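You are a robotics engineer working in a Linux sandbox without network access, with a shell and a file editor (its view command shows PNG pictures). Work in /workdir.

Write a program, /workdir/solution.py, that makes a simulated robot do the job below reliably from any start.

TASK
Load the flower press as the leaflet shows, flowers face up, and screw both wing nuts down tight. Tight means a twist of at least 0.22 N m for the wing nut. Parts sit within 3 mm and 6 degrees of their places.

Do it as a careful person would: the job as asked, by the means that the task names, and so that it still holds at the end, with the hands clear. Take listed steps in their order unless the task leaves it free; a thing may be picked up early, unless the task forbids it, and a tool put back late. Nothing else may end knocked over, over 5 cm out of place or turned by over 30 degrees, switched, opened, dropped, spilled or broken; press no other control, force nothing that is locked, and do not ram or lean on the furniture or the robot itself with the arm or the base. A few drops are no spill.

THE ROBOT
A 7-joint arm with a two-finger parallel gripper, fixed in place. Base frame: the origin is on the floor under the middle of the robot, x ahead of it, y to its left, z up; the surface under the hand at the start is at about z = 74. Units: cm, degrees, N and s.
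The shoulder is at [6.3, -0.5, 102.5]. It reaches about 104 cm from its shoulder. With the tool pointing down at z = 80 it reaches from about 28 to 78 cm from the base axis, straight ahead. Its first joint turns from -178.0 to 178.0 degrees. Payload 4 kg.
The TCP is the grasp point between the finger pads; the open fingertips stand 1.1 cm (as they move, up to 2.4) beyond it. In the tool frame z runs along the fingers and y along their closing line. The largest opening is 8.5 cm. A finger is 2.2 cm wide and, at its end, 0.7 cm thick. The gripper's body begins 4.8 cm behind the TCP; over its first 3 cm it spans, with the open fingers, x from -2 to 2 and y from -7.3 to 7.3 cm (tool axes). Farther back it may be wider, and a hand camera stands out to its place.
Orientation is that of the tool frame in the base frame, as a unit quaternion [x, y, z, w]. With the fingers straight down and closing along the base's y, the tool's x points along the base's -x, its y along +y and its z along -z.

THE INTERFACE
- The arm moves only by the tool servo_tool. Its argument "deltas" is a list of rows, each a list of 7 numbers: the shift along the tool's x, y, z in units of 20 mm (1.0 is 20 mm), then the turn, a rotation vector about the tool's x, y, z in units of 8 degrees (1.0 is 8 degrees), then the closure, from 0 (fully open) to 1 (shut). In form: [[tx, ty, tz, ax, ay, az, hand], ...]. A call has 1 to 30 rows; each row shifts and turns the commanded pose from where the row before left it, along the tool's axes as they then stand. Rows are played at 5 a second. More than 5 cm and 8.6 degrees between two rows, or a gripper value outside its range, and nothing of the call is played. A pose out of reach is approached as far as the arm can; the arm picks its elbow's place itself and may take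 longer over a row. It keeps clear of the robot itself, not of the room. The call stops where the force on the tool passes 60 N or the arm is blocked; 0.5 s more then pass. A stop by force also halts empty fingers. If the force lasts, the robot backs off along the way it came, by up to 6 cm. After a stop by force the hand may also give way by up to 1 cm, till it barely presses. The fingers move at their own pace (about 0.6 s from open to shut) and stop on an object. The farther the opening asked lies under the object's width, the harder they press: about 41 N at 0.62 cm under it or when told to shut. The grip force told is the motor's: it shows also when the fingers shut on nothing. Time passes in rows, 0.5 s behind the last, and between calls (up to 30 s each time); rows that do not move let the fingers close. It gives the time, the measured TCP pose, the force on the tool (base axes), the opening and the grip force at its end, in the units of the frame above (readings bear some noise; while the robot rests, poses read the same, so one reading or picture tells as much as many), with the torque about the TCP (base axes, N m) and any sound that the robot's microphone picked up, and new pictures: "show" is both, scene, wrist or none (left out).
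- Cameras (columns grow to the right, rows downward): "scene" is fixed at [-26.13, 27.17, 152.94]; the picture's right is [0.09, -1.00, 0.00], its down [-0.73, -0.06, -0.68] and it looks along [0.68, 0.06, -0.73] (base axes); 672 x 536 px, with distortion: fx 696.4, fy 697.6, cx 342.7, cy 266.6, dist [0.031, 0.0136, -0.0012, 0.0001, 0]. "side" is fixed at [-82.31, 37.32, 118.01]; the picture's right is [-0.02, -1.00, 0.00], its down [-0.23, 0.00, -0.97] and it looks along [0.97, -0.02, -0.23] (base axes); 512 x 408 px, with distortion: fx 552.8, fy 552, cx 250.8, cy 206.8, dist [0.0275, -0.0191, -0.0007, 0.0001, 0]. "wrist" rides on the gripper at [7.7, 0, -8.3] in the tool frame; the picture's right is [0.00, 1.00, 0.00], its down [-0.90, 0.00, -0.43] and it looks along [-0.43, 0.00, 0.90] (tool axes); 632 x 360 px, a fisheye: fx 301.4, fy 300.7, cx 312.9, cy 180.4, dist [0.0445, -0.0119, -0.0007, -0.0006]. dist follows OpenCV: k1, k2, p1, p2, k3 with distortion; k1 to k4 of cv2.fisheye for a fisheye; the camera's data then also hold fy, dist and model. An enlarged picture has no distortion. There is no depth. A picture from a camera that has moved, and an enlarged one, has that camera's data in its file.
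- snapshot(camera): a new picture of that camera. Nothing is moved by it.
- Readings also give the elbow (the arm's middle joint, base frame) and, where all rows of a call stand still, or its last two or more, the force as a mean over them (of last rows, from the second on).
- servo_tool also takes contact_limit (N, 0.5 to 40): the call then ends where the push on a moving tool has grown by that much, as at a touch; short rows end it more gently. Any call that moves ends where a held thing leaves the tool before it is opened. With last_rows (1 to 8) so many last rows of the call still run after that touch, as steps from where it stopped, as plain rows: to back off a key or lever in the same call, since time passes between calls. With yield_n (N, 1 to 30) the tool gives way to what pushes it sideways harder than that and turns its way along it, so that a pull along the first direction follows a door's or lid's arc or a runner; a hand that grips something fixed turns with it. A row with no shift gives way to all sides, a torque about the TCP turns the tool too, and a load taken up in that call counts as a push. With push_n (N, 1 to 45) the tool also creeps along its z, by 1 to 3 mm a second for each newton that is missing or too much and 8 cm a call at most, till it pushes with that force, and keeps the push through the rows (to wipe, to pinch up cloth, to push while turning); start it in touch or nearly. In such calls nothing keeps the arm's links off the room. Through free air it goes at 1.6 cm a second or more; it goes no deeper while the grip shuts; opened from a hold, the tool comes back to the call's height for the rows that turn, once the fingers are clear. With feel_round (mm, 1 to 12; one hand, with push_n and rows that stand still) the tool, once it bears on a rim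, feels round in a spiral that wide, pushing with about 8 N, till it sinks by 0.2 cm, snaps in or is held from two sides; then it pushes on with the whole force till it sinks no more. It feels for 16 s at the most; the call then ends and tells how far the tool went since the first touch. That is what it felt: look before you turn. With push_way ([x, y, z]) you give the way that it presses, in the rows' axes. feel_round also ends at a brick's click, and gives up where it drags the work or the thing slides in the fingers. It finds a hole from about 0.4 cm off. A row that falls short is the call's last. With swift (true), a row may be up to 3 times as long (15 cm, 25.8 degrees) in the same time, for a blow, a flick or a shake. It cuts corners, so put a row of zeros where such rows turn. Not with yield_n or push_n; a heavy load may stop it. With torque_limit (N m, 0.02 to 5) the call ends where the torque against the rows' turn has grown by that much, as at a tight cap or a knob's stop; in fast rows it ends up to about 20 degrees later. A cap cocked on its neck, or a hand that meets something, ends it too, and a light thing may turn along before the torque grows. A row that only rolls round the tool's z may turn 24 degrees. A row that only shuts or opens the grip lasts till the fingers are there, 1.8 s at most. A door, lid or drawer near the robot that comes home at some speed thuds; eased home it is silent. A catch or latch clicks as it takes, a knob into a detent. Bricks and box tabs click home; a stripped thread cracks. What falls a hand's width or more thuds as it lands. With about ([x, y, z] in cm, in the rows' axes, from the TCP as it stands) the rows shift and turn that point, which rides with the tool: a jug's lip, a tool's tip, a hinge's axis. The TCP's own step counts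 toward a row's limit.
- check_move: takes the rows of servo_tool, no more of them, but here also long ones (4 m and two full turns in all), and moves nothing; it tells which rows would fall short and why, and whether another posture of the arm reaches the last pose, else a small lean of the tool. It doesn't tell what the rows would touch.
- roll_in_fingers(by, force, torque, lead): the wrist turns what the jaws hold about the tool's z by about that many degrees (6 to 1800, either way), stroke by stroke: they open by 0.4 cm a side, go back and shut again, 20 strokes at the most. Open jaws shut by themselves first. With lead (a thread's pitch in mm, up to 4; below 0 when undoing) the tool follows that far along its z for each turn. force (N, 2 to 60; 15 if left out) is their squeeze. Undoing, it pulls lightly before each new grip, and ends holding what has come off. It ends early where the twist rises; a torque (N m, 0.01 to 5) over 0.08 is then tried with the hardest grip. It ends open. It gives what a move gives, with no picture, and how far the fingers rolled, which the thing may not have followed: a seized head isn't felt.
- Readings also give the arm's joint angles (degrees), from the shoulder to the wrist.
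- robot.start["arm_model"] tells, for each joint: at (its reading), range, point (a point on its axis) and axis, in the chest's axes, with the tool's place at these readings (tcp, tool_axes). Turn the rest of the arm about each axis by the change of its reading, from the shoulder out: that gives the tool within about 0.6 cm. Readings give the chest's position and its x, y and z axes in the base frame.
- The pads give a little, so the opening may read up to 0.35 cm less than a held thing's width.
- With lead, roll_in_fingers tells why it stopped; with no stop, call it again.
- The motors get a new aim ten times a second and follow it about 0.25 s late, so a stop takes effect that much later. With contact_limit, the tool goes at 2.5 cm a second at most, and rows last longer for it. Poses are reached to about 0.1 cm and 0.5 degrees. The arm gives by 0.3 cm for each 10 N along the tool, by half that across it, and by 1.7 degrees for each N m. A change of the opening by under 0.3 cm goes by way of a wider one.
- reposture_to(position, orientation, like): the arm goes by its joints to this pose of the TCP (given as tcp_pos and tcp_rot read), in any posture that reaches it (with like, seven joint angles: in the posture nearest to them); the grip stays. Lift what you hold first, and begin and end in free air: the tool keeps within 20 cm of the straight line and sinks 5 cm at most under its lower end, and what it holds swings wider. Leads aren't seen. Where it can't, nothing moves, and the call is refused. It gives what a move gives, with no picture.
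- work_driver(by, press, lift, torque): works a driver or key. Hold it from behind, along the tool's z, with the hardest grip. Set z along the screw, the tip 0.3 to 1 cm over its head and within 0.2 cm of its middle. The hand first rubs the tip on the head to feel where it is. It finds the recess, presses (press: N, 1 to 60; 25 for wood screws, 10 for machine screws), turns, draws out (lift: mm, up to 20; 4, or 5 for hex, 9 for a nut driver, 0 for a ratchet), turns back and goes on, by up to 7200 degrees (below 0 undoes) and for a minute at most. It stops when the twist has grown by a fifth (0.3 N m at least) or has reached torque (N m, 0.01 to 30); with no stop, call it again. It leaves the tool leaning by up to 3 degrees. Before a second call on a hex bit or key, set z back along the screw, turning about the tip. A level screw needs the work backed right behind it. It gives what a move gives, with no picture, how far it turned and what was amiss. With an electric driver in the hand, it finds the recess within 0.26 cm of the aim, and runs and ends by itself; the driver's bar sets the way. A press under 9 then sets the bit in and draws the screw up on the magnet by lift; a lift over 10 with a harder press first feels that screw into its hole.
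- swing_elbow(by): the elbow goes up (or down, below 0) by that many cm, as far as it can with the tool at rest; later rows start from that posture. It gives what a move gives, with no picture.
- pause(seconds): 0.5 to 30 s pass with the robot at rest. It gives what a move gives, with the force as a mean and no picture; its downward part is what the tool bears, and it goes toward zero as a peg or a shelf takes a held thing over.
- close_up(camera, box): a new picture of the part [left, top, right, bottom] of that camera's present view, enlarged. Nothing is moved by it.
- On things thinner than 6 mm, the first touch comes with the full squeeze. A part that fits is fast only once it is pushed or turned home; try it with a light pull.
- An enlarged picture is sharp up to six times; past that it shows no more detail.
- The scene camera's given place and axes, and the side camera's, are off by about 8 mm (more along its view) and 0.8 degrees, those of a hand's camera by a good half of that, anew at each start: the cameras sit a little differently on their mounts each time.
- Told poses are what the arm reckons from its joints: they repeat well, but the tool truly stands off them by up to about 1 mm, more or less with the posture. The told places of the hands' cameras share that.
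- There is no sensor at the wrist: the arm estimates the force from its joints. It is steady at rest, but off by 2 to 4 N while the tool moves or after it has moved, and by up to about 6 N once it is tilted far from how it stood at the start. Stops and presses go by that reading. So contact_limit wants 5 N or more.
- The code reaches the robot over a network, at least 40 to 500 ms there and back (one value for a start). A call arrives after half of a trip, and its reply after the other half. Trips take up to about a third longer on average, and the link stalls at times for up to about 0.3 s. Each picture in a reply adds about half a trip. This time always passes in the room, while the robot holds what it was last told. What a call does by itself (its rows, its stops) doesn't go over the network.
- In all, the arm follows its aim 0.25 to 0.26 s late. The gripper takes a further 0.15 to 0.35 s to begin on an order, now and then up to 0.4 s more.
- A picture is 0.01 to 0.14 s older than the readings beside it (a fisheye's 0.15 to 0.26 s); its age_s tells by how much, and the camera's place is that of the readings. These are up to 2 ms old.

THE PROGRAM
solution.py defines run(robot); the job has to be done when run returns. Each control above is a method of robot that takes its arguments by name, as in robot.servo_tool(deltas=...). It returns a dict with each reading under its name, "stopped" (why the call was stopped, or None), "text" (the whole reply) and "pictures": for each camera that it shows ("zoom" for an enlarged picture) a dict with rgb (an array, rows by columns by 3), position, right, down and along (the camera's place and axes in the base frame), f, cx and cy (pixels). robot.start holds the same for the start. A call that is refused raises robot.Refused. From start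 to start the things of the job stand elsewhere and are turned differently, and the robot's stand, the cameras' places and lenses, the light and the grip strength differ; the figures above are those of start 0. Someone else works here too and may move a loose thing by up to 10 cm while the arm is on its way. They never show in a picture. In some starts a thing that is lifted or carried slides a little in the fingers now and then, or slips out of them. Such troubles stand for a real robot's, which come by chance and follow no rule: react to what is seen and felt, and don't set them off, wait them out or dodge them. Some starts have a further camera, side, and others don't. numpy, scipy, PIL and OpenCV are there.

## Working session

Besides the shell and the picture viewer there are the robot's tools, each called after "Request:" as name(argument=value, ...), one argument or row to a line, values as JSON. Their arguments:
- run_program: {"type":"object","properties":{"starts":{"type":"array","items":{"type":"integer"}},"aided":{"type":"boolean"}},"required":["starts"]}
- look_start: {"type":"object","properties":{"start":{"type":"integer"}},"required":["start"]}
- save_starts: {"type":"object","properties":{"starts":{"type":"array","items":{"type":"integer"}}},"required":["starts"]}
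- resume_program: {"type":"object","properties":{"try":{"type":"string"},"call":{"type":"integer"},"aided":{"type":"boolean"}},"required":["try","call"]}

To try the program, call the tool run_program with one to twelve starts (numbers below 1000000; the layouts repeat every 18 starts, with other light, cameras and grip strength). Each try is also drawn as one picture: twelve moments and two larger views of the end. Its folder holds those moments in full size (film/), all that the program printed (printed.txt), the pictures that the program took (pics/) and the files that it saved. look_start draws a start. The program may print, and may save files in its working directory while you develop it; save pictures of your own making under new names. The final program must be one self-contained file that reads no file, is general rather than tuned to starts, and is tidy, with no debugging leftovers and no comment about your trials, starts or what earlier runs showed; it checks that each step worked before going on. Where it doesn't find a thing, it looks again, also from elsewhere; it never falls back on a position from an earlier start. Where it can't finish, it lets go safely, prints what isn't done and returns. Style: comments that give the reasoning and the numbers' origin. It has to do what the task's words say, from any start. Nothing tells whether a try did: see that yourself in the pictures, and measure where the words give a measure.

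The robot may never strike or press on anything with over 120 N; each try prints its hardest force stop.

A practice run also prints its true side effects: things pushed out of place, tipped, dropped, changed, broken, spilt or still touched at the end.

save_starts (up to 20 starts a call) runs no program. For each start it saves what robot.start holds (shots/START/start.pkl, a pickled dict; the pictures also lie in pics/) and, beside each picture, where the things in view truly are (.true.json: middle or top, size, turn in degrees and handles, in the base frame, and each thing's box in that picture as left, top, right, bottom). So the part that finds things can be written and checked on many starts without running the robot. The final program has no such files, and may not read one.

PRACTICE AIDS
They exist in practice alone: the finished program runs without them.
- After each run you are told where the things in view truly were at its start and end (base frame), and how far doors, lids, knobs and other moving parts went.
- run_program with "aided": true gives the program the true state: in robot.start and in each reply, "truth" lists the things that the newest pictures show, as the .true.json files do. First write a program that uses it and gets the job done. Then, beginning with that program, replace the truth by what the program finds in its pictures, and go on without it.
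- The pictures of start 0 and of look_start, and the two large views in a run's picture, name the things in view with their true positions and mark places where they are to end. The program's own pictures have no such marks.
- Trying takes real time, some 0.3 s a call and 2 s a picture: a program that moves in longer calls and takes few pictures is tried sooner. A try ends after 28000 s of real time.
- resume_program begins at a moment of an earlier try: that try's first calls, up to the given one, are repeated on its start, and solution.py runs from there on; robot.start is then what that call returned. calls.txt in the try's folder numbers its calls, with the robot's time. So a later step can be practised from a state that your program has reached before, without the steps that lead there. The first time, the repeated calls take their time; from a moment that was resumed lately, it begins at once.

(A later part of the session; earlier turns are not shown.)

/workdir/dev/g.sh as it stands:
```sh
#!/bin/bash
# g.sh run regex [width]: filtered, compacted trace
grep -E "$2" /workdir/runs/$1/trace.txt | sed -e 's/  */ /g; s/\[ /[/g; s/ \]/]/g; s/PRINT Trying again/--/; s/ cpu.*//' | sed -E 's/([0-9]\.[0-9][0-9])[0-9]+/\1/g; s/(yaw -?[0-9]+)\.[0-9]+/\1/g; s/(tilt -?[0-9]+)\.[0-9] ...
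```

View /workdir/tmp/m.png

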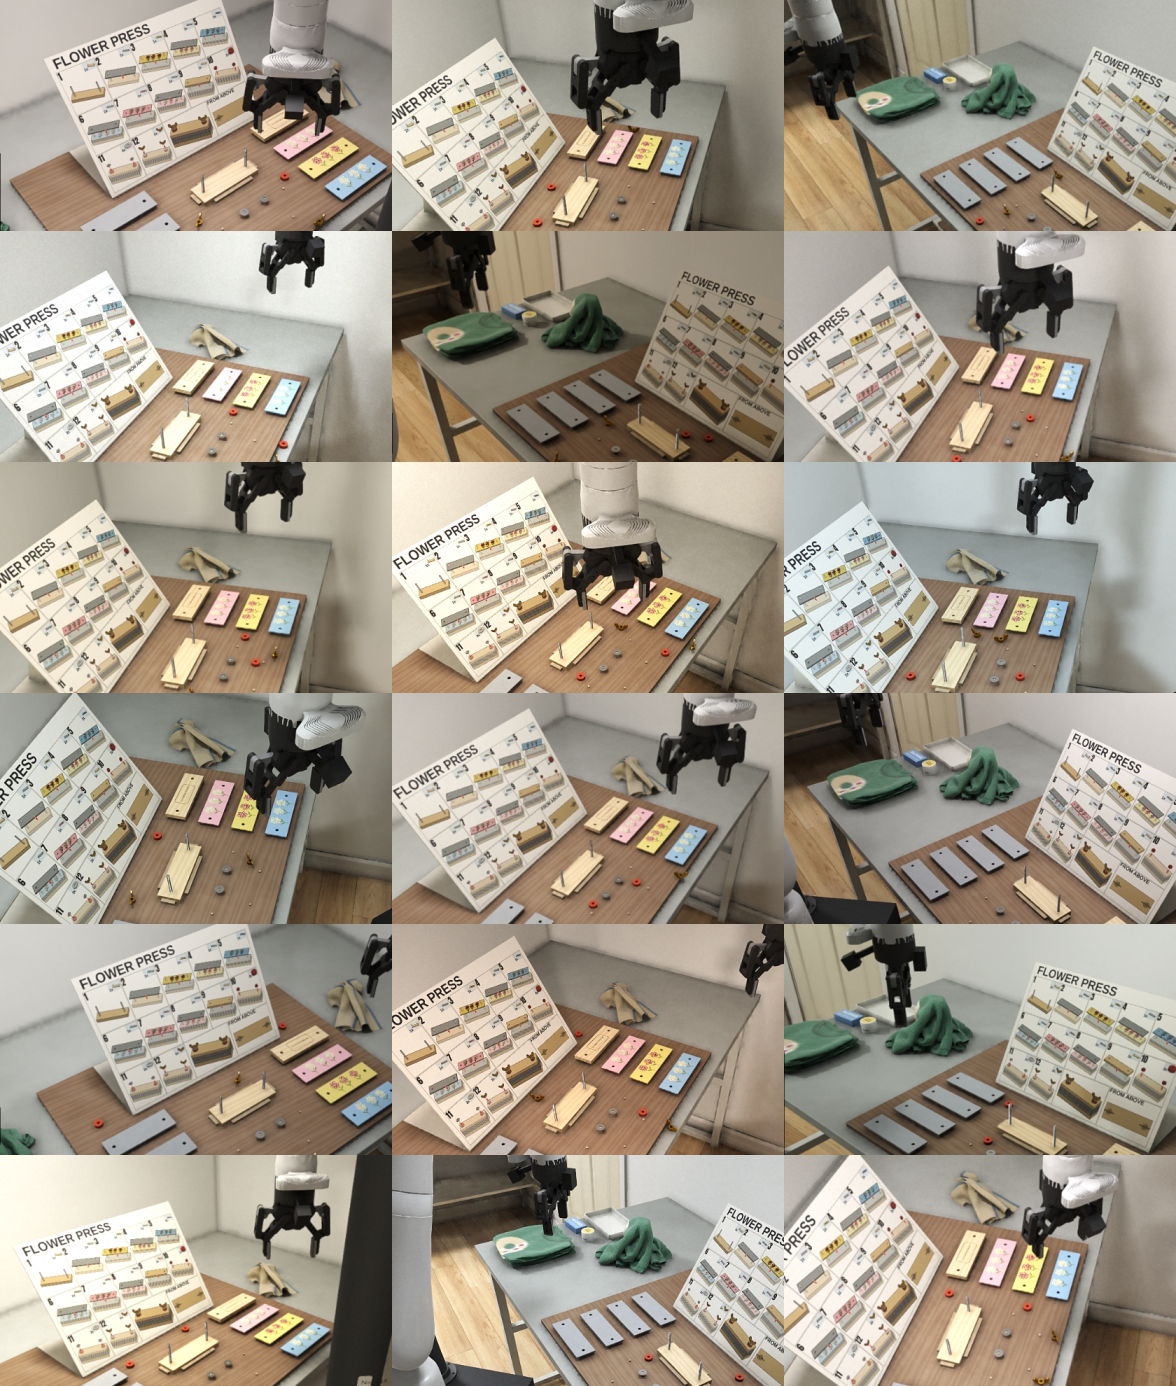

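Request:
run_program(
  starts=[95,96,97,98,99,101,102,103,104,105,106,118],
)

```text
start 95: the program ran to its end; ended at 1051 s after 495 calls; force stops 0; side effects: none; picture: runs/049_start95/film.png
truly, at the start (base frame, cm): felt pad middle [28.4, 35.5, 76.2], turned -45.0 degrees; yellow flower card middle [65.9, 9.3, 76.1], turned -45.0 degrees; felt pad middle [34.1, 41.2, 76.2], turned -45.0 degrees; blue flower card middle [60.2, 3.7, 76.1], turned -45.0 degrees; felt pad middle [39.7, 46.8, 76.2], turned -45.0 degrees; pink flower card middle [71.6, 15.0, 76.1], turned -45.0 degrees; felt pad middle [45.4, 52.5, 76.2], turned -45.0 degrees; press lid middle [77.2, 20.6, 76.5], turned -45.0 degrees; rubber buffer middle [49.1, 39.3, 75.6], turned -25.0 degrees; washer middle [48.2, 27.4, 76.2], turned 135.0 degrees; rubber buffer middle [52.8, 19.2, 75.6], turned 145.0 degrees; washer middle [52.2, 23.5, 76.2], turned 135.0 degrees; wing nut middle [37.7, 24.8, 76.1], turned -141.0 degrees; wing nut middle [38.7, 18.0, 74.9], turned -85.0 degrees; press base middle [56.9, 32.2, 78.5], turned -45.0 degrees; press board middle [60.5, 35.7, 75.1], turned -45.0 degrees
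truly, at the end (base frame, cm): felt pad middle [57.0, 32.2, 78.9], turned -44.0 degrees; yellow flower card middle [56.9, 32.3, 77.1], turned -44.0 degrees; felt pad middle [56.9, 32.3, 78.2], turned -45.0 degrees; blue flower card middle [57.0, 32.2, 77.8], turned -44.0 degrees; felt pad middle [57.0, 32.3, 76.8], turned -44.0 degrees; pink flower card middle [57.0, 32.3, 78.5], turned -45.0 degrees; felt pad middle [56.9, 32.3, 77.5], turned -44.0 degrees; press lid middle [56.9, 32.3, 79.6], turned -44.0 degrees; rubber buffer middle [52.8, 36.4, 80.5], turned -23.0 degrees; washer middle [52.8, 36.4, 81.0], turned 125.0 degrees; rubber buffer middle [61.2, 28.1, 80.5], turned 137.0 degrees; washer middle [61.2, 28.1, 81.0], turned 127.0 degrees; wing nut middle [52.7, 36.4, 82.0], turned -72.0 degrees; wing nut middle [61.1, 28.1, 82.0], turned 20.0 degrees; press base middle [56.9, 32.2, 78.5], turned -45.0 degrees; press board middle [60.5, 35.7, 75.1], turned -45.0 degrees
#494 The press is loaded and both wing nuts are tight.
#495 end cpu 124

start 96: the program ran to its end; ended at 1458 s after 606 calls; force stops 0; side effects: none; picture: runs/049_start96/film.png
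truly, at the start (base frame, cm): felt pad middle [24.9, 32.0, 76.2], turned -45.0 degrees; yellow flower card middle [62.4, 5.8, 76.1], turned -45.0 degrees; felt pad middle [30.5, 37.6, 76.2], turned -45.0 degrees; blue flower card middle [56.7, 0.1, 76.1], turned -45.0 degrees; felt pad middle [36.2, 43.3, 76.2], turned -45.0 degrees; pink flower card middle [68.0, 11.5, 76.1], turned -45.0 degrees; felt pad middle [41.9, 48.9, 76.2], turned -45.0 degrees; press lid middle [73.7, 17.1, 76.5], turned -45.0 degrees; rubber buffer middle [54.6, 12.7, 75.6], turned 134.0 degrees; washer middle [44.7, 23.9, 76.2], turned 135.0 degrees; rubber buffer middle [45.5, 15.5, 75.6], turned -54.0 degrees; washer middle [48.6, 19.9, 76.2], turned 135.0 degrees; wing nut middle [42.8, 31.2, 76.1], turned 18.0 degrees; wing nut middle [45.5, 10.5, 76.1], turned -46.0 degrees; press base middle [53.4, 28.6, 78.5], turned -45.0 degrees; press board middle [56.9, 32.2, 75.1], turned -45.0 degrees
truly, at the end (base frame, cm): felt pad middle [53.5, 28.6, 78.9], turned -45.0 degrees; yellow flower card middle [53.5, 28.7, 77.1], turned -45.0 degrees; felt pad middle [53.5, 28.7, 78.2], turned -45.0 degrees; blue flower card middle [53.5, 28.6, 77.8], turned -45.0 degrees; felt pad middle [53.5, 28.6, 76.8], turned -45.0 degrees; pink flower card middle [53.5, 28.7, 78.5], turned -45.0 degrees; felt pad middle [53.5, 28.7, 77.5], turned -45.0 degrees; press lid middle [53.5, 28.7, 79.6], turned -45.0 degrees; rubber buffer middle [57.7, 24.5, 80.5], turned 145.0 degrees; washer middle [49.2, 32.8, 81.0], turned 141.0 degrees; rubber buffer middle [49.3, 32.8, 80.5], turned -68.0 degrees; washer middle [57.7, 24.5, 81.0], turned 124.0 degrees; wing nut middle [49.3, 32.8, 82.0],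 turned 116.0 degrees; wing nut middle [57.6, 24.5, 82.0], turned 111.0 degrees; press base middle [53.4, 28.7, 78.5], turned -45.0 degrees; press board middle [56.9, 32.2, 75.1], turned -45.0 degrees
#76 Trying again: the yellow card has slipped from the fingers.
#107 Trying again: the arm stopped short (stopped in row 9: the held thing left the tool; the commanded pose is now the measured one).
#141 Trying again: the yellow card has slipped from the fingers.
#462 Trying again: the wing nut is no longer where it was.
#605 The press is loaded and both wing nuts are tight.
#606 end cpu 211

start 97: the program ran to its end; ended at 927 s after 508 calls; force stops 0; side effects: none; picture: runs/049_start97/film.png
truly, at the start (base frame, cm): felt pad middle [24.9, 39.0, 76.2], turned -45.0 degrees; yellow flower card middle [62.4, 12.9, 76.1], turned -45.0 degrees; felt pad middle [30.5, 44.7, 76.2], turned -45.0 degrees; blue flower card middle [56.7, 7.2, 76.1], turned -45.0 degrees; felt pad middle [36.2, 50.3, 76.2], turned -45.0 degrees; pink flower card middle [68.0, 18.5, 76.1], turned -45.0 degrees; felt pad middle [41.9, 56.0, 76.2], turned -45.0 degrees; press lid middle [73.7, 24.2, 76.5], turned -45.0 degrees; rubber buffer middle [43.6, 36.3, 75.6], turned -9.0 degrees; washer middle [44.7, 31.0, 76.2], turned 135.0 degrees; rubber buffer middle [46.7, 15.8, 75.6], turned -81.0 degrees; washer middle [48.6, 27.0, 76.2], turned 135.0 degrees; wing nut middle [57.1, 24.3, 76.1], turned -115.0 degrees; wing nut middle [48.1, 8.5, 74.9], turned 149.0 degrees
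truly, at the end (base frame, cm): felt pad middle [53.3, 35.8, 78.9], turned -45.0 degrees; yellow flower card middle [53.4, 35.7, 77.1], turned -46.0 degrees; felt pad middle [53.3, 35.8, 78.2], turned -45.0 degrees; blue flower card middle [53.4, 35.7, 77.8], turned -45.0 degrees; felt pad middle [53.4, 35.7, 76.8], turned -46.0 degrees; pink flower card middle [53.3, 35.8, 78.5], turned -45.0 degrees; felt pad middle [53.3, 35.8, 77.5], turned -45.0 degrees; press lid middle [53.3, 35.7, 79.6], turned -45.0 degrees; rubber buffer middle [49.2, 39.9, 80.5], turned -12.0 degrees; washer middle [49.2, 39.9, 81.0], turned 149.0 degrees; rubber buffer middle [57.5, 31.6, 80.5], turned -86.0 degrees; washer middle [57.6, 31.6, 81.0], turned 128.0 degrees; wing nut middle [49.2, 39.9, 82.0], turned -59.0 degrees; wing nut middle [57.5, 31.6, 82.0], turned -159.0 degrees; press base middle [53.4, 35.8, 78.5], turned -45.0 degrees; press board middle [56.9, 39.3, 75.1], turned -45.0 degrees
#507 The press is loaded and both wing nuts are tight.
#508 end cpu 124

start 98: the program ran to its end; ended at 1002 s after 521 calls; force stops 0; side effects: none; picture: runs/049_start98/film.png
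truly, at the start (base frame, cm): felt pad middle [17.8, 39.0, 76.2], turned -45.0 degrees; yellow flower card middle [55.3, 12.9, 76.1], turned -45.0 degrees; felt pad middle [23.5, 44.7, 76.2], turned -45.0 degrees; blue flower card middle [49.6, 7.2, 76.1], turned -45.0 degrees; felt pad middle [29.1, 50.3, 76.2], turned -45.0 degrees; pink flower card middle [61.0, 18.5, 76.1], turned -45.0 degrees; felt pad middle [34.8, 56.0, 76.2], turned -45.0 degrees; press lid middle [66.6, 24.2, 76.5], turned -45.0 degrees; rubber buffer middle [36.0, 25.7, 75.6], turned 16.0 degrees; washer middle [37.6, 31.0, 76.2], turned 135.0 degrees; rubber buffer middle [48.4, 45.0, 75.6], turned 128.0 degrees; washer middle [41.6, 27.0, 76.2], turned 135.0 degrees; wing nut middle [49.3, 22.6, 76.1], turned 77.0 degrees; wing nut middle [54.0, 26.5, 76.1], turned 11.0 degrees; press base middle [46.3, 35.7, 78.5], turned -45.0 degrees; press board middle [49.9, 39.2, 75.1], turned -45.0 degrees
truly, at the end (base frame, cm): felt pad middle [46.4, 35.8, 78.9], turned -45.0 degrees; yellow flower card middle [46.4, 35.8, 77.1], turned -45.0 degrees; felt pad middle [46.4, 35.8, 78.2], turned -45.0 degrees; blue flower card middle [46.4, 35.8, 77.8], turned -45.0 degrees; felt pad middle [46.3, 35.8, 76.8], turned -45.0 degrees; pink flower card middle [46.4, 35.7, 78.5], turned -45.0 degrees; felt pad middle [46.3, 35.9, 77.5], turned -45.0 degrees; press lid middle [46.4, 35.8, 79.6], turned -46.0 degrees; rubber buffer middle [50.5, 31.7, 80.5], turned 10.0 degrees; washer middle [42.2, 40.0, 81.0], turned 141.0 degrees; rubber buffer middle [42.2, 40.0, 80.5], turned 109.0 degrees; washer middle [50.5, 31.6, 81.0], turned 141.0 degrees; wing nut middle [50.5, 31.6, 82.0], turned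 100.0 degrees; wing nut middle [42.2, 40.0, 82.0], turned 24.0 degrees; press base middle [46.3, 35.8, 78.5], turned -45.0 degrees; press board middle [49.9, 39.3, 75.1], turned -45.0 degrees
#520 The press is loaded and both wing nuts are tight.
#521 end cpu 126

start 99: the program ran to its end; ended at 1154 s after 566 calls; force stops 0; side effects: none; picture: runs/049_start99/film.png
truly, at the start (base frame, cm): felt pad middle [17.8, 53.2, 76.2], turned -45.0 degrees; yellow flower card middle [55.3, 27.0, 76.1], turned -45.0 degrees; felt pad middle [23.5, 58.8, 76.2], turned -45.0 degrees; blue flower card middle [49.6, 21.4, 76.1], turned -45.0 degrees; felt pad middle [29.1, 64.5, 76.2], turned -45.0 degrees; pink flower card middle [61.0, 32.7, 76.1], turned -45.0 degrees; felt pad middle [34.8, 70.1, 76.2], turned -45.0 degrees; press lid middle [66.6, 38.3, 76.5], turned -45.0 degrees; rubber buffer middle [58.7, 49.6, 75.6], turned 128.0 degrees; washer middle [37.6, 45.1, 76.2], turned 135.0 degrees; rubber buffer middle [26.7, 45.0, 75.6], turned -173.0 degrees; washer middle [41.6, 41.2, 76.2], turned 135.0 degrees; wing nut middle [45.0, 61.7, 76.1], turned -26.0 degrees; wing nut middle [41.2, 35.5, 76.1], turned 169.0 degrees
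truly, at the end (base frame, cm): felt pad middle [46.3, 49.9, 78.9], turned -45.0 degrees; yellow flower card middle [46.3, 49.9, 77.1], turned -45.0 degrees; felt pad middle [46.3, 50.0, 78.2], turned -45.0 degrees; blue flower card middle [46.3, 49.9, 77.8], turned -45.0 degrees; felt pad middle [46.4, 49.9, 76.8], turned -45.0 degrees; pink flower card middle [46.2, 50.0, 78.5], turned -45.0 degrees; felt pad middle [46.3, 49.9, 77.5], turned -45.0 degrees; press lid middle [46.3, 49.9, 79.6], turned -45.0 degrees; rubber buffer middle [42.1, 54.1, 80.5], turned 130.0 degrees; washer middle [42.1, 54.1, 81.0], turned 139.0 degrees; rubber buffer middle [50.5, 45.8, 80.5], turned -166.0 degrees; washer middle [50.4, 45.8, 81.0], turned 140.0 degrees; wing nut middle [42.1, 54.1, 82.0], turned 35.0 degrees; wing nut middle [50.5, 45.8, 82.0], turned -131.0 degrees; press base middle [46.3, 49.9, 78.5], turned -45.0 degrees; press board middle [49.8, 53.4, 75.1], turned -45.0 degrees
#432 Trying again: no wing nut is in sight.
#565 The press is loaded and both wing nuts are tight.
#566 end cpu 129

start 101: the program ran to its end; ended at 1108 s after 549 calls; force stops 0; side effects: none; picture: runs/049_start101/film.png
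truly, at the start (base frame, cm): felt pad middle [21.4, 28.4, 76.2], turned -45.0 degrees; yellow flower card middle [58.8, 2.3, 76.1], turned -45.0 degrees; felt pad middle [27.0, 34.1, 76.2], turned -45.0 degrees; blue flower card middle [53.2, -3.4, 76.1], turned -45.0 degrees; felt pad middle [32.7, 39.7, 76.2], turned -45.0 degrees; pink flower card middle [64.5, 7.9, 76.1], turned -45.0 degrees; felt pad middle [38.3, 45.4, 76.2], turned -45.0 degrees; press lid middle [70.1, 13.6, 76.5], turned -45.0 degrees; rubber buffer middle [59.0, 17.2, 75.6], turned 139.0 degrees; washer middle [41.2, 20.4, 76.2], turned 135.0 degrees; rubber buffer middle [42.7, 3.0, 75.6], turned -13.0 degrees; washer middle [45.1, 16.4, 76.2], turned 135.0 degrees; wing nut middle [37.5, 12.2, 76.1], turned 40.0 degrees; wing nut middle [30.4, 12.4, 75.1], turned 45.0 degrees; press base middle [49.9, 25.1, 78.5], turned -45.0 degrees; press board middle [53.4, 28.6, 75.1], turned -45.0 degrees
truly, at the end (base frame, cm): felt pad middle [49.9, 25.2, 78.9], turned -45.0 degrees; yellow flower card middle [49.9, 25.1, 77.1], turned -45.0 degrees; felt pad middle [49.9, 25.2, 78.2], turned -45.0 degrees; blue flower card middle [49.9, 25.2, 77.8], turned -45.0 degrees; felt pad middle [49.9, 25.2, 76.8], turned -45.0 degrees; pink flower card middle [49.9, 25.1, 78.5], turned -45.0 degrees; felt pad middle [49.9, 25.1, 77.5], turned -45.0 degrees; press lid middle [49.9, 25.2, 79.6], turned -45.0 degrees; rubber buffer middle [45.7, 29.3, 80.5], turned 143.0 degrees; washer middle [45.7, 29.3, 81.0], turned 124.0 degrees; rubber buffer middle [54.1, 21.1, 80.5], turned -24.0 degrees; washer middle [54.1, 21.0, 81.0], turned 124.0 degrees; wing nut middle [45.7, 29.3, 82.0], turned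 126.0 degrees; wing nut middle [54.1, 21.0, 82.0], turned 112.0 degrees; press base middle [49.9, 25.2, 78.5], turned -45.0 degrees; press board middle [53.4, 28.6, 75.1], turned -45.0 degrees
#548 The press is loaded and both wing nuts are tight.
#549 end cpu 127

start 102: the program ran to its end; ended at 1078 s after 516 calls; force stops 0; side effects: none; picture: runs/049_start102/film.png
truly, at the start (base frame, cm): felt pad middle [14.3, 42.6, 76.2], turned -45.0 degrees; yellow flower card middle [51.8, 16.4, 76.1], turned -45.0 degrees; felt pad middle [19.9, 48.2, 76.2], turned -45.0 degrees; blue flower card middle [46.1, 10.7, 76.1], turned -45.0 degrees; felt pad middle [25.6, 53.9, 76.2], turned -45.0 degrees; pink flower card middle [57.4, 22.1, 76.1], turned -45.0 degrees; felt pad middle [31.3, 59.5, 76.2], turned -45.0 degrees; press lid middle [63.1, 27.7, 76.5], turned -45.0 degrees; rubber buffer middle [33.0, 69.1, 75.6], turned 77.0 degrees; washer middle [34.1, 34.5, 76.2], turned 135.0 degrees; rubber buffer middle [70.2, 32.5, 75.6], turned -132.0 degrees; washer middle [38.0, 30.5, 76.2], turned 135.0 degrees; wing nut middle [49.7, 41.4, 76.1], turned 173.0 degrees; wing nut middle [28.9, 23.4, 76.1], turned -15.0 degrees; press base middle [42.8, 39.2, 78.5], turned -45.0 degrees; press board middle [46.3, 42.8, 75.1], turned -45.0 degrees
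truly, at the end (base frame, cm): felt pad middle [42.8, 39.4, 78.9], turned -45.0 degrees; yellow flower card middle [42.8, 39.4, 77.1], turned -45.0 degrees; felt pad middle [42.8, 39.3, 78.2], turned -45.0 degrees; blue flower card middle [42.8, 39.3, 77.8], turned -45.0 degrees; felt pad middle [42.8, 39.3, 76.8], turned -44.0 degrees; pink flower card middle [42.8, 39.4, 78.5], turned -45.0 degrees; felt pad middle [42.8, 39.4, 77.5], turned -45.0 degrees; press lid middle [42.8, 39.3, 79.6], turned -45.0 degrees; rubber buffer middle [38.6, 43.5, 80.5], turned 72.0 degrees; washer middle [38.6, 43.5, 81.0], turned 129.0 degrees; rubber buffer middle [47.0, 35.2, 80.5], turned -151.0 degrees; washer middle [47.0, 35.2, 81.0], turned 129.0 degrees; wing nut middle [38.6, 43.5, 82.0], turned -140.0 degrees; wing nut middle [47.0, 35.2, 82.0], turned 121.0 degrees; press base middle [42.8, 39.3, 78.5], turned -45.0 degrees; press board middle [46.3, 42.8, 75.1], turned -45.0 degrees
#515 The press is loaded and both wing nuts are tight.
#516 end cpu 124

start 103: the program ran to its end; ended at 1062 s after 548 calls; force stops 0; side effects: none; picture: runs/049_start103/film.png
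truly, at the start (base frame, cm): felt pad middle [24.9, 46.1, 76.2], turned -45.0 degrees; yellow flower card middle [62.4, 19.9, 76.1], turned -45.0 degrees; felt pad middle [30.5, 51.8, 76.2], turned -45.0 degrees; blue flower card middle [56.7, 14.3, 76.1], turned -45.0 degrees; felt pad middle [36.2, 57.4, 76.2], turned -45.0 degrees; pink flower card middle [68.0, 25.6, 76.1], turned -45.0 degrees; felt pad middle [41.9, 63.1, 76.2], turned -45.0 degrees; press lid middle [73.7, 31.3, 76.5], turned -45.0 degrees; rubber buffer middle [46.7, 27.5, 75.6], turned 99.0 degrees; washer middle [44.7, 38.0, 76.2], turned 135.0 degrees; rubber buffer middle [80.5, 35.0, 75.6], turned 118.0 degrees; washer middle [48.6, 34.1, 76.2], turned 135.0 degrees; wing nut middle [58.4, 49.8, 76.1], turned 63.0 degrees; wing nut middle [41.3, 22.5, 75.1], turned 22.0 degrees
truly, at the end (base frame, cm): felt pad middle [53.3, 42.8, 78.9], turned -46.0 degrees; yellow flower card middle [53.4, 42.9, 77.1], turned -46.0 degrees; felt pad middle [53.4, 42.8, 78.2], turned -46.0 degrees; blue flower card middle [53.4, 42.9, 77.8], turned -46.0 degrees; felt pad middle [53.4, 42.7, 76.8], turned -46.0 degrees; pink flower card middle [53.4, 42.8, 78.5], turned -45.0 degrees; felt pad middle [53.3, 42.7, 77.5], turned -46.0 degrees; press lid middle [53.3, 42.9, 79.6], turned -45.0 degrees; rubber buffer middle [49.3, 47.0, 80.5], turned 97.0 degrees; washer middle [49.2, 47.0, 81.0], turned 125.0 degrees; rubber buffer middle [57.5, 38.7, 80.5], turned 121.0 degrees; washer middle [57.5, 38.7, 81.0], turned 125.0 degrees; wing nut middle [49.2, 47.0, 82.0], turned 119.0 degrees; wing nut middle [57.5, 38.6, 82.0], turned 25.0 degrees; press base middle [53.4, 42.8, 78.5], turned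 -46.0 degrees; press board middle [56.9, 46.3, 75.1], turned -45.0 degrees
#232 Trying again: the buffer is no longer where it was.
#547 The press is loaded and both wing nuts are tight.
#548 end cpu 123

start 104: the program ran to its end; ended at 1129 s after 510 calls; force stops 0; side effects: none; picture: runs/049_start104/film.png
truly, at the start (base frame, cm): felt pad middle [21.4, 35.5, 76.2], turned -45.0 degrees; yellow flower card middle [58.8, 9.3, 76.1], turned -45.0 degrees; felt pad middle [27.0, 41.2, 76.2], turned -45.0 degrees; blue flower card middle [53.2, 3.7, 76.1], turned -45.0 degrees; felt pad middle [32.7, 46.8, 76.2], turned -45.0 degrees; pink flower card middle [64.5, 15.0, 76.1], turned -45.0 degrees; felt pad middle [38.3, 52.5, 76.2], turned -45.0 degrees; press lid middle [70.1, 20.6, 76.5], turned -45.0 degrees; rubber buffer middle [40.7, 32.1, 75.6], turned 109.0 degrees; washer middle [41.2, 27.4, 76.2], turned 135.0 degrees; rubber buffer middle [46.0, 45.3, 75.6], turned 48.0 degrees; washer middle [45.1, 23.5, 76.2], turned 135.0 degrees; wing nut middle [48.9, 21.1, 76.1], turned -57.0 degrees; wing nut middle [38.5, 24.5, 76.1], turned -14.0 degrees; press base middle [49.9, 32.2, 78.5], turned -45.0 degrees; press board middle [53.4, 35.7, 75.1], turned -45.0 degrees
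truly, at the end (base frame, cm): felt pad middle [50.0, 32.3, 78.9], turned -45.0 degrees; yellow flower card middle [49.9, 32.2, 77.1], turned -45.0 degrees; felt pad middle [50.0, 32.2, 78.2], turned -45.0 degrees; blue flower card middle [50.0, 32.2, 77.8], turned -45.0 degrees; felt pad middle [49.9, 32.2, 76.8], turned -45.0 degrees; pink flower card middle [49.9, 32.2, 78.5], turned -45.0 degrees; felt pad middle [49.9, 32.2, 77.5], turned -45.0 degrees; press lid middle [49.9, 32.3, 79.6], turned -45.0 degrees; rubber buffer middle [45.7, 36.4, 80.5], turned 105.0 degrees; washer middle [45.7, 36.4, 81.0], turned 124.0 degrees; rubber buffer middle [54.1, 28.1, 80.5], turned 37.0 degrees; washer middle [54.1, 28.1, 81.0], turned 144.0 degrees; wing nut middle [54.1, 28.0, 82.0], turned -57.0 degrees; wing nut middle [45.7, 36.4, 82.0], turned 121.0 degrees; press base middle [49.9, 32.2, 78.5], turned -45.0 degrees; press board middle [53.4, 35.7, 75.1], turned -45.0 degrees
#509 The press is loaded and both wing nuts are tight.
#510 end cpu 126

start 105: the program ran to its end; ended at 1122 s after 529 calls; force stops 0; side effects: none; picture: runs/049_start105/film.png
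truly, at the start (base frame, cm): felt pad middle [17.8, 39.0, 76.2], turned -45.0 degrees; yellow flower card middle [55.3, 12.9, 76.1], turned -45.0 degrees; felt pad middle [23.5, 44.7, 76.2], turned -45.0 degrees; blue flower card middle [49.6, 7.2, 76.1], turned -45.0 degrees; felt pad middle [29.1, 50.3, 76.2], turned -45.0 degrees; pink flower card middle [61.0, 18.5, 76.1], turned -45.0 degrees; felt pad middle [34.8, 56.0, 76.2], turned -45.0 degrees; press lid middle [66.6, 24.2, 76.5], turned -45.0 degrees; rubber buffer middle [57.7, 36.9, 75.6], turned -85.0 degrees; washer middle [37.6, 31.0, 76.2], turned 135.0 degrees; rubber buffer middle [43.6, 49.2, 75.6], turned -168.0 degrees; washer middle [41.6, 27.0, 76.2], turned 135.0 degrees; wing nut middle [27.7, 25.9, 76.1], turned 144.0 degrees; wing nut middle [32.2, 28.0, 76.1], turned 78.0 degrees; press base middle [46.3, 35.7, 78.5], turned -45.0 degrees; press board middle [49.9, 39.2, 75.1], turned -45.0 degrees
truly, at the end (base frame, cm): felt pad middle [46.3, 35.7, 78.9], turned -45.0 degrees; yellow flower card middle [46.3, 35.7, 77.1], turned -44.0 degrees; felt pad middle [46.2, 35.8, 78.2], turned -45.0 degrees; blue flower card middle [46.4, 35.8, 77.8], turned -45.0 degrees; felt pad middle [46.3, 35.8, 76.8], turned -44.0 degrees; pink flower card middle [46.3, 35.8, 78.5], turned -45.0 degrees; felt pad middle [46.3, 35.7, 77.5], turned -44.0 degrees; press lid middle [46.3, 35.7, 79.6], turned -45.0 degrees; rubber buffer middle [50.5, 31.7, 80.5], turned -83.0 degrees; washer middle [42.1, 39.9, 81.0], turned 140.0 degrees; rubber buffer middle [42.1, 39.9, 80.5], turned -179.0 degrees; washer middle [50.5, 31.7, 81.0], turned 146.0 degrees; wing nut middle [50.5, 31.6, 82.0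], turned -151.0 degrees; wing nut middle [42.1, 39.9, 82.0], turned -148.0 degrees; press base middle [46.3, 35.8, 78.5], turned -45.0 degrees; press board middle [49.8, 39.2, 75.1], turned -45.0 degrees
#528 The press is loaded and both wing nuts are tight.
#529 end cpu 121

start 106: the program ran to its end; ended at 989 s after 522 calls; force stops 0; side effects: none; picture: runs/049_start106/film.png
truly, at the start (base frame, cm): felt pad middle [21.4, 35.5, 76.2], turned -45.0 degrees; yellow flower card middle [58.8, 9.3, 76.1], turned -45.0 degrees; felt pad middle [27.0, 41.2, 76.2], turned -45.0 degrees; blue flower card middle [53.2, 3.7, 76.1], turned -45.0 degrees; felt pad middle [32.7, 46.8, 76.2], turned -45.0 degrees; pink flower card middle [64.5, 15.0, 76.1], turned -45.0 degrees; felt pad middle [38.3, 52.5, 76.2], turned -45.0 degrees; press lid middle [70.1, 20.6, 76.5], turned -45.0 degrees; rubber buffer middle [62.9, 31.6, 75.6], turned -62.0 degrees; washer middle [41.2, 27.4, 76.2], turned 135.0 degrees; rubber buffer middle [41.3, 33.2, 75.6], turned 0.0 degrees; washer middle [45.1, 23.5, 76.2], turned 135.0 degrees; wing nut middle [50.6, 15.1, 76.1], turned 35.0 degrees; wing nut middle [59.4, 23.6, 76.1], turned 54.0 degrees; press base middle [49.9, 32.2, 78.5], turned -45.0 degrees; press board middle [53.4, 35.7, 75.1], turned -45.0 degrees
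truly, at the end (base frame, cm): felt pad middle [49.8, 32.2, 78.9], turned -45.0 degrees; yellow flower card middle [49.8, 32.2, 77.1], turned -45.0 degrees; felt pad middle [49.8, 32.2, 78.2], turned -45.0 degrees; blue flower card middle [49.7, 32.3, 77.8], turned -45.0 degrees; felt pad middle [49.8, 32.2, 76.8], turned -45.0 degrees; pink flower card middle [49.8, 32.3, 78.5], turned -45.0 degrees; felt pad middle [49.8, 32.2, 77.5], turned -45.0 degrees; press lid middle [49.8, 32.2, 79.6], turned -45.0 degrees; rubber buffer middle [54.0, 28.1, 80.5], turned -71.0 degrees; washer middle [45.7, 36.4, 81.0], turned 129.0 degrees; rubber buffer middle [45.7, 36.4, 80.5], turned -11.0 degrees; washer middle [54.0, 28.1, 81.0], turned 127.0 degrees; wing nut middle [54.0, 28.1, 82.0], turned 100.0 degrees; wing nut middle [45.7, 36.4, 82.0], turned -131.0 degrees; press base middle [49.8, 32.2, 78.5], turned -45.0 degrees; press board middle [53.4, 35.7, 75.1], turned -45.0 degrees
#521 The press is loaded and both wing nuts are tight.
#522 end cpu 123

start 118: the program ran to its end; ended at 993 s after 541 calls; force stops 0; side effects: none; picture: runs/049_start118/film.png
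truly, at the start (base frame, cm): felt pad middle [17.8, 53.2, 76.2], turned -45.0 degrees; yellow flower card middle [55.3, 27.0, 76.1], turned -45.0 degrees; felt pad middle [23.5, 58.8, 76.2], turned -45.0 degrees; blue flower card middle [49.6, 21.4, 76.1], turned -45.0 degrees; felt pad middle [29.1, 64.5, 76.2], turned -45.0 degrees; pink flower card middle [61.0, 32.7, 76.1], turned -45.0 degrees; felt pad middle [34.8, 70.1, 76.2], turned -45.0 degrees; press lid middle [66.6, 38.3, 76.5], turned -45.0 degrees; rubber buffer middle [40.0, 37.2, 75.6], turned 58.0 degrees; washer middle [37.6, 45.1, 76.2], turned 135.0 degrees; rubber buffer middle [35.9, 48.4, 75.6], turned -167.0 degrees; washer middle [41.6, 41.2, 76.2], turned 135.0 degrees; wing nut middle [39.5, 26.4, 76.1], turned -109.0 degrees; wing nut middle [25.2, 38.0, 74.5], turned -67.0 degrees; press base middle [46.3, 49.9, 78.5], turned -45.0 degrees
truly, at the end (base frame, cm): felt pad middle [46.3, 50.0, 78.9], turned -45.0 degrees; yellow flower card middle [46.3, 50.0, 77.1], turned -45.0 degrees; felt pad middle [46.3, 49.9, 78.2], turned -45.0 degrees; blue flower card middle [46.4, 49.9, 77.8], turned -45.0 degrees; felt pad middle [46.3, 49.9, 76.8], turned -45.0 degrees; pink flower card middle [46.3, 50.0, 78.5], turned -45.0 degrees; felt pad middle [46.4, 49.9, 77.5], turned -45.0 degrees; press lid middle [46.3, 49.9, 79.6], turned -45.0 degrees; rubber buffer middle [50.6, 45.8, 80.5], turned 48.0 degrees; washer middle [42.2, 54.1, 81.0], turned 141.0 degrees; rubber buffer middle [42.2, 54.1, 80.5], turned -180.0 degrees; washer middle [50.6, 45.8, 81.0], turned 134.0 degrees; wing nut middle [42.2, 54.1, 82.0], turned -48.0 degrees; wing nut middle [50.5, 45.7, 82.0],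 turned 133.0 degrees; press base middle [46.3, 49.9, 78.5], turned -45.0 degrees; press board middle [49.9, 53.4, 75.1], turned -45.0 degrees
#540 The press is loaded and both wing nuts are tight.
#541 end cpu 126
```

```bash
cd /workdir; dev/g.sh 049_start96 "GRASP|PRINT|LOOKS|note_fallen" 150 | head -30; echo; dev/g.sh 049_start99 "inspect|best_pose wing|PRINT" 130 | head -30
```

```text
GRASP felt pad w 5.00 open 6.10 tool [-22.47 -1.79 2.48] yaw -179 tilt 180 roll -80 in hand [-0. 0. 1.69] yaw 180 tilt 180 next 0.0
LOOKS [4.87 -0.00 0.01 0.]
GRASP yellow card w 5.00 open 6.10 tool [22.47 -9.79 2.50] yaw -179 tilt 180 roll -129 in hand [0. -0. 1.69] yaw 180 tilt 180 next 0.0
--: the yellow card has slipped from the fingers.
LOOKS [4.87 -0.01 0.01 0.]
LOOKS [4.93 -0.01 -0.00 0.]
>> note_fallen yellow card
GRASP yellow card w 5.00 open 6.10 tool [22.48 -9.66 2.54] yaw -0 tilt 180 roll 51 in hand [-0. 0. 1.69] yaw 0 tilt 180 next 0.0
--: the arm stopped short (stopped in row 9: the held thing left the tool; the commanded pose is now the measured one).
LOOKS [4.86 -0.01 0.01 0.]
LOOKS [5.04 -0.00 -0.00 0.]
>> note_fallen yellow card
GRASP yellow card w 4.79 open 5.89 tool [13.21 -4.66 2.22] yaw 179 tilt 176 roll -118 in hand [-6.39 0.04 1.21] yaw -180 tilt 160 next 0.0
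--: the yellow card has slipped from the fingers.
LOOKS [5.09 0.11 0.61 0.1]
LOOKS [5.27 0.1 0.54 0.1]
GRASP felt pad w 5.00 open 6.10 tool [-22.46 6.19 2.51] yaw -0 tilt 180 roll 99 in hand [-0. 0. 1.69] yaw 0 tilt 180 next 0.0
LOOKS [4.95 -0.00 -0.00 0.]
GRASP blue card w 5.00 open 6.10 tool [22.49 -17.78 2.51] yaw 0 tilt 180 roll 45 in hand [0. 0. 1.69] yaw -0 tilt 180 next 0.0
LOOKS [5.1 -0.21 -0.11 0.1]
GRASP felt pad w 5.00 open 6.10 tool [-22.47 -9.78 2.49] yaw -0 tilt 180 roll 102 in hand [0. 0. 1.69] yaw 0 tilt 180 next 0.0
LOOKS [4.94 -0.01 0.00 0.]
GRASP pink card w 5.00 open 6.10 tool [22.50 -1.78 2.55] yaw -0 tilt 180 roll 56 in hand [-0. 0. 1.69] yaw 0 tilt 180 next 0.0
LOOKS [5.19 0.28 -0.01 0.1]
GRASP felt pad w 5.00 open 6.10 tool [-22.47 -17.78 2.46] yaw -0 tilt 180 roll 104 in hand [0. 0. 1.69] yaw 0 tilt 180 next 0.0
LOOKS [4.86 -0.00 0.00 0.]
GRASP lid w 5.00 open 6.10 tool [22.50 6.20 2.53] yaw -0 tilt 180 roll 59 in hand [0. 0. 1.69] yaw 0 tilt 180 next 0.0
LOOKS [5.15 0.14 0.22 0.04]
GRASP buffer w 1.91 open 3.01 tool [3.76 -14.92 2.49] yaw 90 tilt 180 roll -24 in hand [-0. -0. 2.50] yaw 45 tilt 180 next 0.0
GRASP buffer w 1.91 open 3.01 tool [12.14 -10.43 2.50] yaw 75 tilt 180 roll -15 in hand [-0. -0. 2.50] yaw 30 tilt 180 next 0.0

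>> inspect buffer 0
>> inspect buffer 0
>> inspect washer 0
>> inspect washer 0
>> inspect wing nut 0
!! inspect: no wing nut where one seemed to be
>> inspect wing nut 0
FIT 42 best_pose wing nut share 0.92 at [-9.26 7.40 0.07] yaw -161 tilt 0 moved [0.02 0.12 0.10] [-3.7 0.3 -0.3]
FIT 43 best_pose wing nut share 0.92 at [-9.26 7.40 0.07] yaw -161 tilt 0 moved [-0.02 0.12 0.00] [-3.7 -1.9 -0.5]
FIT 44 best_pose wing nut share 0.92 at [-9.26 7.40 0.07] yaw 18 tilt 0 moved [0.09 0.01 -0.03] [1. -9.1 3.8]
FIT 45 best_pose wing nut share 0.92 at [-9.26 7.40 0.07] yaw -161 tilt 0 moved [-0.05 0.12 0.03] [-1.9 -4.9 -1.9]
FIT 46 best_pose wing nut share 0.92 at [-9.26 7.40 0.07] yaw -161 tilt 0 moved [0.02 0.12 0.10] [-3.7 0.3 -0.3]
FIT 47 best_pose wing nut share 0.92 at [-9.25 7.40 0.06] yaw -161 tilt 0 moved [0.00 -0.00 -0.01] [-0.1 0.1 0.1]
FIT 48 best_pose wing nut share 0.92 at [-9.26 7.41 0.07] yaw -161 tilt 0 moved [0.00 0.00 0.00] [0. -0. 0.]
>> inspect wing nut 0
!! inspect: no wing nut where one seemed to be
>> inspect wing nut 0
!! inspect: no wing nut where one seemed to be
--: no wing nut is in sight.
>> inspect wing nut 0
FIT 157 best_pose wing nut share 0.93 at [-1.89 -18.04 0.02] yaw 44 tilt 0 moved [-0.05 0.01 -0.00] [-0.4 1.9 -0.3]
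FIT 158 best_pose wing nut share 0.93 at [-1.89 -18.04 0.02] yaw 44 tilt 0 moved [-0.05 0.01 -0.00] [-0.4 1.9 -0.3]
FIT 159 best_pose wing nut share 0.93 at [-1.89 -18.04 0.02] yaw 44 tilt 0 moved [-0.05 0.02 -0.06] [0.5 2.9 -0.7]
FIT 160 best_pose wing nut share 0.93 at [-1.89 -18.04 0.02] yaw 44 tilt 0 moved [-0.05 0.01 -0.00] [-0.4 1.9 -0.3]
FIT 161 best_pose wing nut share 0.92 at [-1.90 -18.04 0.05] yaw 44 tilt 0 moved [-0.00 0. 0.03] [0. -0.2 -0.]
FIT 162 best_pose wing nut share 0.97 at [-1.89 -18.04 0.01] yaw 44 tilt 0 moved [0.00 -0.00 -0.01] [0.1 -0.1 0.1]
PRINT The press is loaded and both wing nuts are tight.
PRINT end
```

```bash
cd /workdir; cat dev/inject.py; cat dev/rec.sh; cat src/d_finding.py | head -150
```

```text
# dev only: lets go of the part at a random moment of its carry, to practise the recovery
_rng=np.random.default_rng(); _inj=dict(arm=False,count={})
def _t_on(self,x,_f=Job.thread_on):
    k=len(self.fitted); c=_inj['count'].get(k,0)
    if self.held.name in DROP and _rng.random()<(globals().get('PDROP',1) if c==0 else 0): _inj['arm']=True
    _inj['count'][k]=c+1
    return _f(self,x)
Job.thread_on=_t_on
def _play(self,rows,_f=Arm.play,**o):
    if _inj['arm'] and len(rows)>4:
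        _inj['arm']=False; n=len(rows)-3; k=int(_rng.integers(int(n*globals().get('EARLIEST',.1)),n+1)); c=float(np.clip(1-self.asked_gap/OPEN,0,1)); c2=max(0,1-(self.gap+.7)/OPEN)
        R=[[*map(float,r),c] for r in rows[:k]]+[[*map(float,r),c2] for r in (list(rows[k:k+3]))]+[[0]*6+[c2]]*2
        for i in range(0,len(R),30): self.reading=self.ask('servo_tool',deltas=R[i:i+30])
        _f(self,[np.zeros(6)]*3); log('DROPPED',_job[0].held.name,k,n,rel(self.tool@_job[0].held.at)); return True
    return _f(self,rows,**o)
Arm.play=_play
def _nf(self,views,name,place,_f=Job.note_fallen):
    seen={}
    for v in views:
        for t in (_pk.load(open(f'views/{v.picture["n"]:04d}.pkl','rb'))['truth'] or []):
            if t['name'].split()[0]==name.split()[0] or (name=='lid' and 'lid' in t['name']): seen[tuple(t['centre'])]=t
    for t in seen.values():
        p=apply(inverse(self.board),t['centre'])
        if t['tilt'] or abs(t['yaw']+45)>1 or (abs(abs(p[0])-22.5)>.5 and np.hypot(*p[:2])>.3): log('TRUE',name,p.round(1),'yaw',t['yaw']+45,'tilt',t['tilt'])
    _pk.dump(dict(views=[v.picture['n'] for v in views],name=name,place=place,truth=list(seen.values()),board=self.board,press=self.press,loose=[(p.name,p.at) for p in self.loose],fitted=[(p.name,p.at) for p in self.fitted]),open(f'fallen_{_n[0]}.pkl','wb'))
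    part=_f(self,views,name,place); log('FOUND',name,apply(inverse(self.board),part.middle).round(1),rel(part.at)[-24:],[v.picture['n'] for v in views][::6]); return part
Job.note_fallen=_nf
def _ns(self,views,name,attempt,_f=Job.note_small):
    if self.fitted:
        seen={}
        for v in views:
            for t in (_pk.load(open(f'views/{v.picture["n"]:04d}.pkl','rb'))['truth'] or []):
                if t['name'].split()[-1]==name.split()[-1]: seen[tuple(t['centre'])]=t
        for t in seen.values(): log('TRUE',name,apply(inverse(self.board),t['centre']).round(1),'tilt',t['tilt'])
    _f(self,views,name,attempt)
    if self.fitted:
        for p in self.loose:
            if p.name==name: log('FOUND',name,apply(inverse(self.board),p.middle).round(1),'tilt',round(tilt_of(p.at)),[v.picture['n'] for v in views][::6])
Job.note_small=_ns
def _run(robot):
    job=Job(robot); job.find_board(); insist(job.prepare,3)
    try:
        while len(job.fitted)<UPTO: insist(lambda attempt: job.try_again(attempt) if attempt else job.fit_next(), TRIES)
    except Setback as e: print('STOPPED',e,len(job.fitted))
    with contextlib.suppress(Setback): job.free_hand()
#!/bin/bash
grep -E '^(DROPPED|TRUE|FOUND|GRASP|PRINT|>> (drag|lay_down|survey))|^!! (note_fallen)' /workdir/runs/$1/trace.txt | sed -e 's/  */ /g; s/\[ /[/g; s/PRINT Trying again/--/; s/ w 5.00 open/ o/; s/ cpu.*//' | sed -E 's/([0-9]\.[0-9])[0-9]+/\1/g' | cut -c1-150


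# ---------------------------------------------------------------- finding things without knowing where they are

def overhead(view, image, frame, half, cell):
    """The image as seen from straight above, on a square in the frame's plane; and where that is in sight."""
    ticks = np.arange(-half, half + cell / 2, cell)
    points = apply(frame, np.dstack([*np.meshgrid(ticks, ticks), np.zeros((len(ticks),) * 2)]))
    shown = view.shows(points[::3, ::3].reshape(-1, 3)).reshape(points[::3, ::3].shape[:2])
    shown = cv2.resize(shown.astype(np.uint8), points.shape[:2], interpolation=cv2.INTER_NEAREST)
    return sample(image, view.project(points)), shown


def peaks(score, least, apart):
    """The rows and columns of the score's best places, best first, no two within so many cells."""
    score, found = score * (score >= cv2.dilate(score, np.ones((5, 5)))), []
    while score.max() > least and len(found) < 24:
        row, column = np.unravel_index(score.argmax(), score.shape)
        found.append((row, column))
        cv2.circle(score, (int(column), int(row)), apart, 0, -1)
    return found


def find_plates(view, frame, half):
    """Frames on the upper faces of 15 x 5 cm plates with two dark holes that lie near the frame's plane."""
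    cell = 0.2
    image, shown = overhead(view, view.contrast(0.8), frame, half, cell)
    size, middle = shown.shape, (len(shown) - 1) / 2
    brightness = image[..., 0]
    hole = np.tanh((cv2.blur(brightness, (9, 9)) - cv2.blur(brightness, (3, 3))).clip(0) / 0.25)
    hole = cv2.dilate(hole, np.ones((5, 5))) * shown

    def at(values, x, y):
        return np.roll(values, (-round(y / cell), -round(x / cell)), axis=(0, 1))

    def step(values, x, y):
        aside = np.sign([x, y]) * 0.5
        return np.tanh(np.linalg.norm(at(values, x + aside[0], y + aside[1])
                                      - at(values, x - aside[0], y - aside[1]), axis=2) / 0.4)

    best, angles = np.zeros(size, np.float32), np.zeros(size)
    for angle in range(0, 180, 5):
        warp = cv2.getRotationMatrix2D((middle, middle), angle, 1)
        turned, holes = cv2.warpAffine(image, warp, size), cv2.warpAffine(hole, warp, size)
        lengthwise, crosswise = cv2.blur(turned, (65, 3)), cv2.blur(turned, (3, 19))
        sides = sum(step(lengthwise, 0, way * 2.5) + step(crosswise, way * 7.5, 0) for way in (-1, 1))
        score = sides / 4 * np.sqrt(np.minimum(at(holes, STUD_X, 0), at(holes, -STUD_X, 0)))
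        score = cv2.warpAffine(score, warp, size, flags=cv2.WARP_INVERSE_MAP | cv2.INTER_LINEAR)
        angles[score > best] = angle
        best = np.maximum(best, score)
    return [frame @ level(((column - middle) * cell, (row - middle) * cell, 0), angles[row, column])
            for row, column in peaks(best, 0.4, 20)]


def board_from_plates(plates, z):
    """The board's frame that puts most of these plates on its risers, and how many that are."""
    places, risers = np.array([plate[:2, 3] for plate in plates]), raised(np.array(RISERS), 0)
    best = (None, 0)
    for plate, riser in itertools.product(plates, risers):
        frame = level((*plate[:2, 3], z), heading(plate[:3, 0]))
        if frame[:2, 1] @ frame[:2, 3] < 0:
            frame = frame @ turn(EZ, 180)
        frame = frame @ shift(*-riser)
        for tolerance in (4.0, 2.0):  # a plate's own heading is good to 3 degrees, or 3 cm at the other column
            gaps = np.linalg.norm(places[:, None] - apply(frame, risers)[:, :2], axis=2)
            near = gaps.min(axis=1) < tolerance
            seen, known = places[near] @ [1, 1j], risers[gaps.argmin(axis=1)[near], :2] @ [1, 1j]
            if near.sum() > 1:
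                rotation = np.vdot(known - known.mean(), seen - seen.mean())
                origin = seen.mean() - np.exp(1j * np.angle(rotation)) * known.mean()
                frame = level((origin.real, origin.imag, z), np.degrees(np.angle(rotation)))
        # Only a column with both its end risers taken tells the rows apart.
        if near.sum() > best[1] and np.ptp(known.imag) > 20:
            best = (frame, near.sum())
    return best


def plate_looks(view, face, sides=(-1, 1)):
    """Of a plate's upper face: log brightness, red/green and green/blue along its sides, and its share of pattern."""
    def logs(xs, ys):
        points = raised(np.array(list(itertools.product(xs, ys))), 0)
        return np.log(sample(view.rgb, view.project(apply(face, points))[None])[0] + 5)

    r, g, b = np.median(logs(np.arange(-7, 7.1, 0.5), 2.05 * np.array(sides)), axis=0)
    middle = logs(np.arange(-4, 4.1, 0.2), np.arange(-1.4, 1.5, 0.2))
    off_colour = np.linalg.norm(np.diff(middle) - [g - r, b - g], axis=1) > 0.15
    return np.array([(r + g + b) / 3, r - g, g - b, min(off_colour.mean(), 0.1)])


def sight_plates(views, frame, half):
    """For each plate that the views show near this plane: a list of (view, pose of its upper face, looks)."""
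    plates = []
    for view in views:
        for face in find_plates(view, frame, half):
            fits = []
            for name in ("felt pad", "lid"):
                at = search(SHAPES[name], face @ shift(z=-THICKNESS[name]), view, [0.3, 0.3, 0.9, 0, 0, 3], 0.15)
                at, share = fit(SHAPES[name], at, [view], 0.25, [1, 1, 1, 5, 5, 5])
                fits.append((share, at @ shift(z=THICKNESS[name])))
                if share < 0.35:
                    break
            share, face = max(fits, key=lambda entry: entry[0])
            if share > 0.65 and view.shows(apply(face, raised(rectangle(-6, 6, -2, 2), 0))).all():
                face = face if face[:3, 0] @ frame[:3, 0] > 0 else face @ turn(EZ, 180)
                same = [seen for seen in plates if distance(seen[0][1], face) < 2.5]
                if not same:
                    plates.append([(view, face, plate_looks(view, face))])
                elif same[0][-1][0] is not view:
                    same[0].append((view, face, plate_looks(view, face)))
    return plates


def find_fallen(views, name, frame, others):
    """Likely poses, the best first, of the upper face of such a plate that lies at any slant.

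    It is sought most closely round the frame's origin: poses are drawn by lot, and the best are bettered by
    ever smaller steps. A pose is good where the plate's colour just inside its outline gives way to another;
    that counts for little where one of the other plates, which are known, accounts for it.
    """
    border = np.array([(x, y, 0, np.sign(y)) for x in np.arange(-6, 6.1, 1.5) for y in (-2.5, 2.5)]
                      + [(x, y, np.sign(x), 0) for x in (-7.5, 7.5) for y in (-1.4, 0, 1.4)])
    colour, lots = 2.5 * np.array(LOOKS[name][:2], np.float32), np.random.default_rng(0)

    unexplained = [np.ones(view.rgb.shape[:2], np.float32) for view in views]
    for (view, mask), other in itertools.product(zip(views, unexplained), others):
        corners = view.project(apply(other.at, other.shape.corners)).astype(np.int32)
        cv2.fillConvexPoly(mask, cv2.convexHull(corners), 0.4)

    def poses_of(values):
        poses = np.tile(np.eye(4), (len(values), 1, 1))
        poses[:, :3, :3] = Rotation.from_euler("xyz", values[:, 3:], degrees=True).as_matrix()
        poses[:, :3, 3] = values[:, :3]
        return frame @ poses

    def merit(values, margin):
        poses, merits = poses_of(values), []
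        points = moved(poses, raised(np.vstack([border[:, :2] + way * margin * border[:, 2:] for way in (-1, 1)]), 0))
        for view, mask in zip(views, unexplained):
            image = view.contrast(round(max(1, 0.4 * margin * view.pixels_per_cm(frame[:3, 3]))))
            pixels = view.project(points)
            inner, outer = np.split(sample(image, pixels), 2, axis=1)
            bleached = np.clip(inner[..., 1:] @ colour / (colour @ colour + 1e-6), 0.5, 1.3)[..., None] * colour
            own = np.exp(-np.square((inner[..., 1:] - bleached) / 0.35).sum(axis=2))
            own *= sample(mask, pixels[:, :len(border)])
            merits.append((own * np.tanh(np.linalg.norm(inner - outer, axis=2) / 0.3)).mean(axis=1))
        return np.sort(merits, axis=0)[-4:].mean(axis=0)  # any place shows in four views or more

    values = lots.uniform(-1, 1, (60000, 6)) ** [3, 3, 4, 3, 3, 1] * [30, 30, 6, 85, 60, 90]
    values[:, 2] += np.abs(np.sin(np.radians(values[:, 3:5]))) @ [2.5, 7.5] + 0.3  # no corner is under the board
    seeds = []
```

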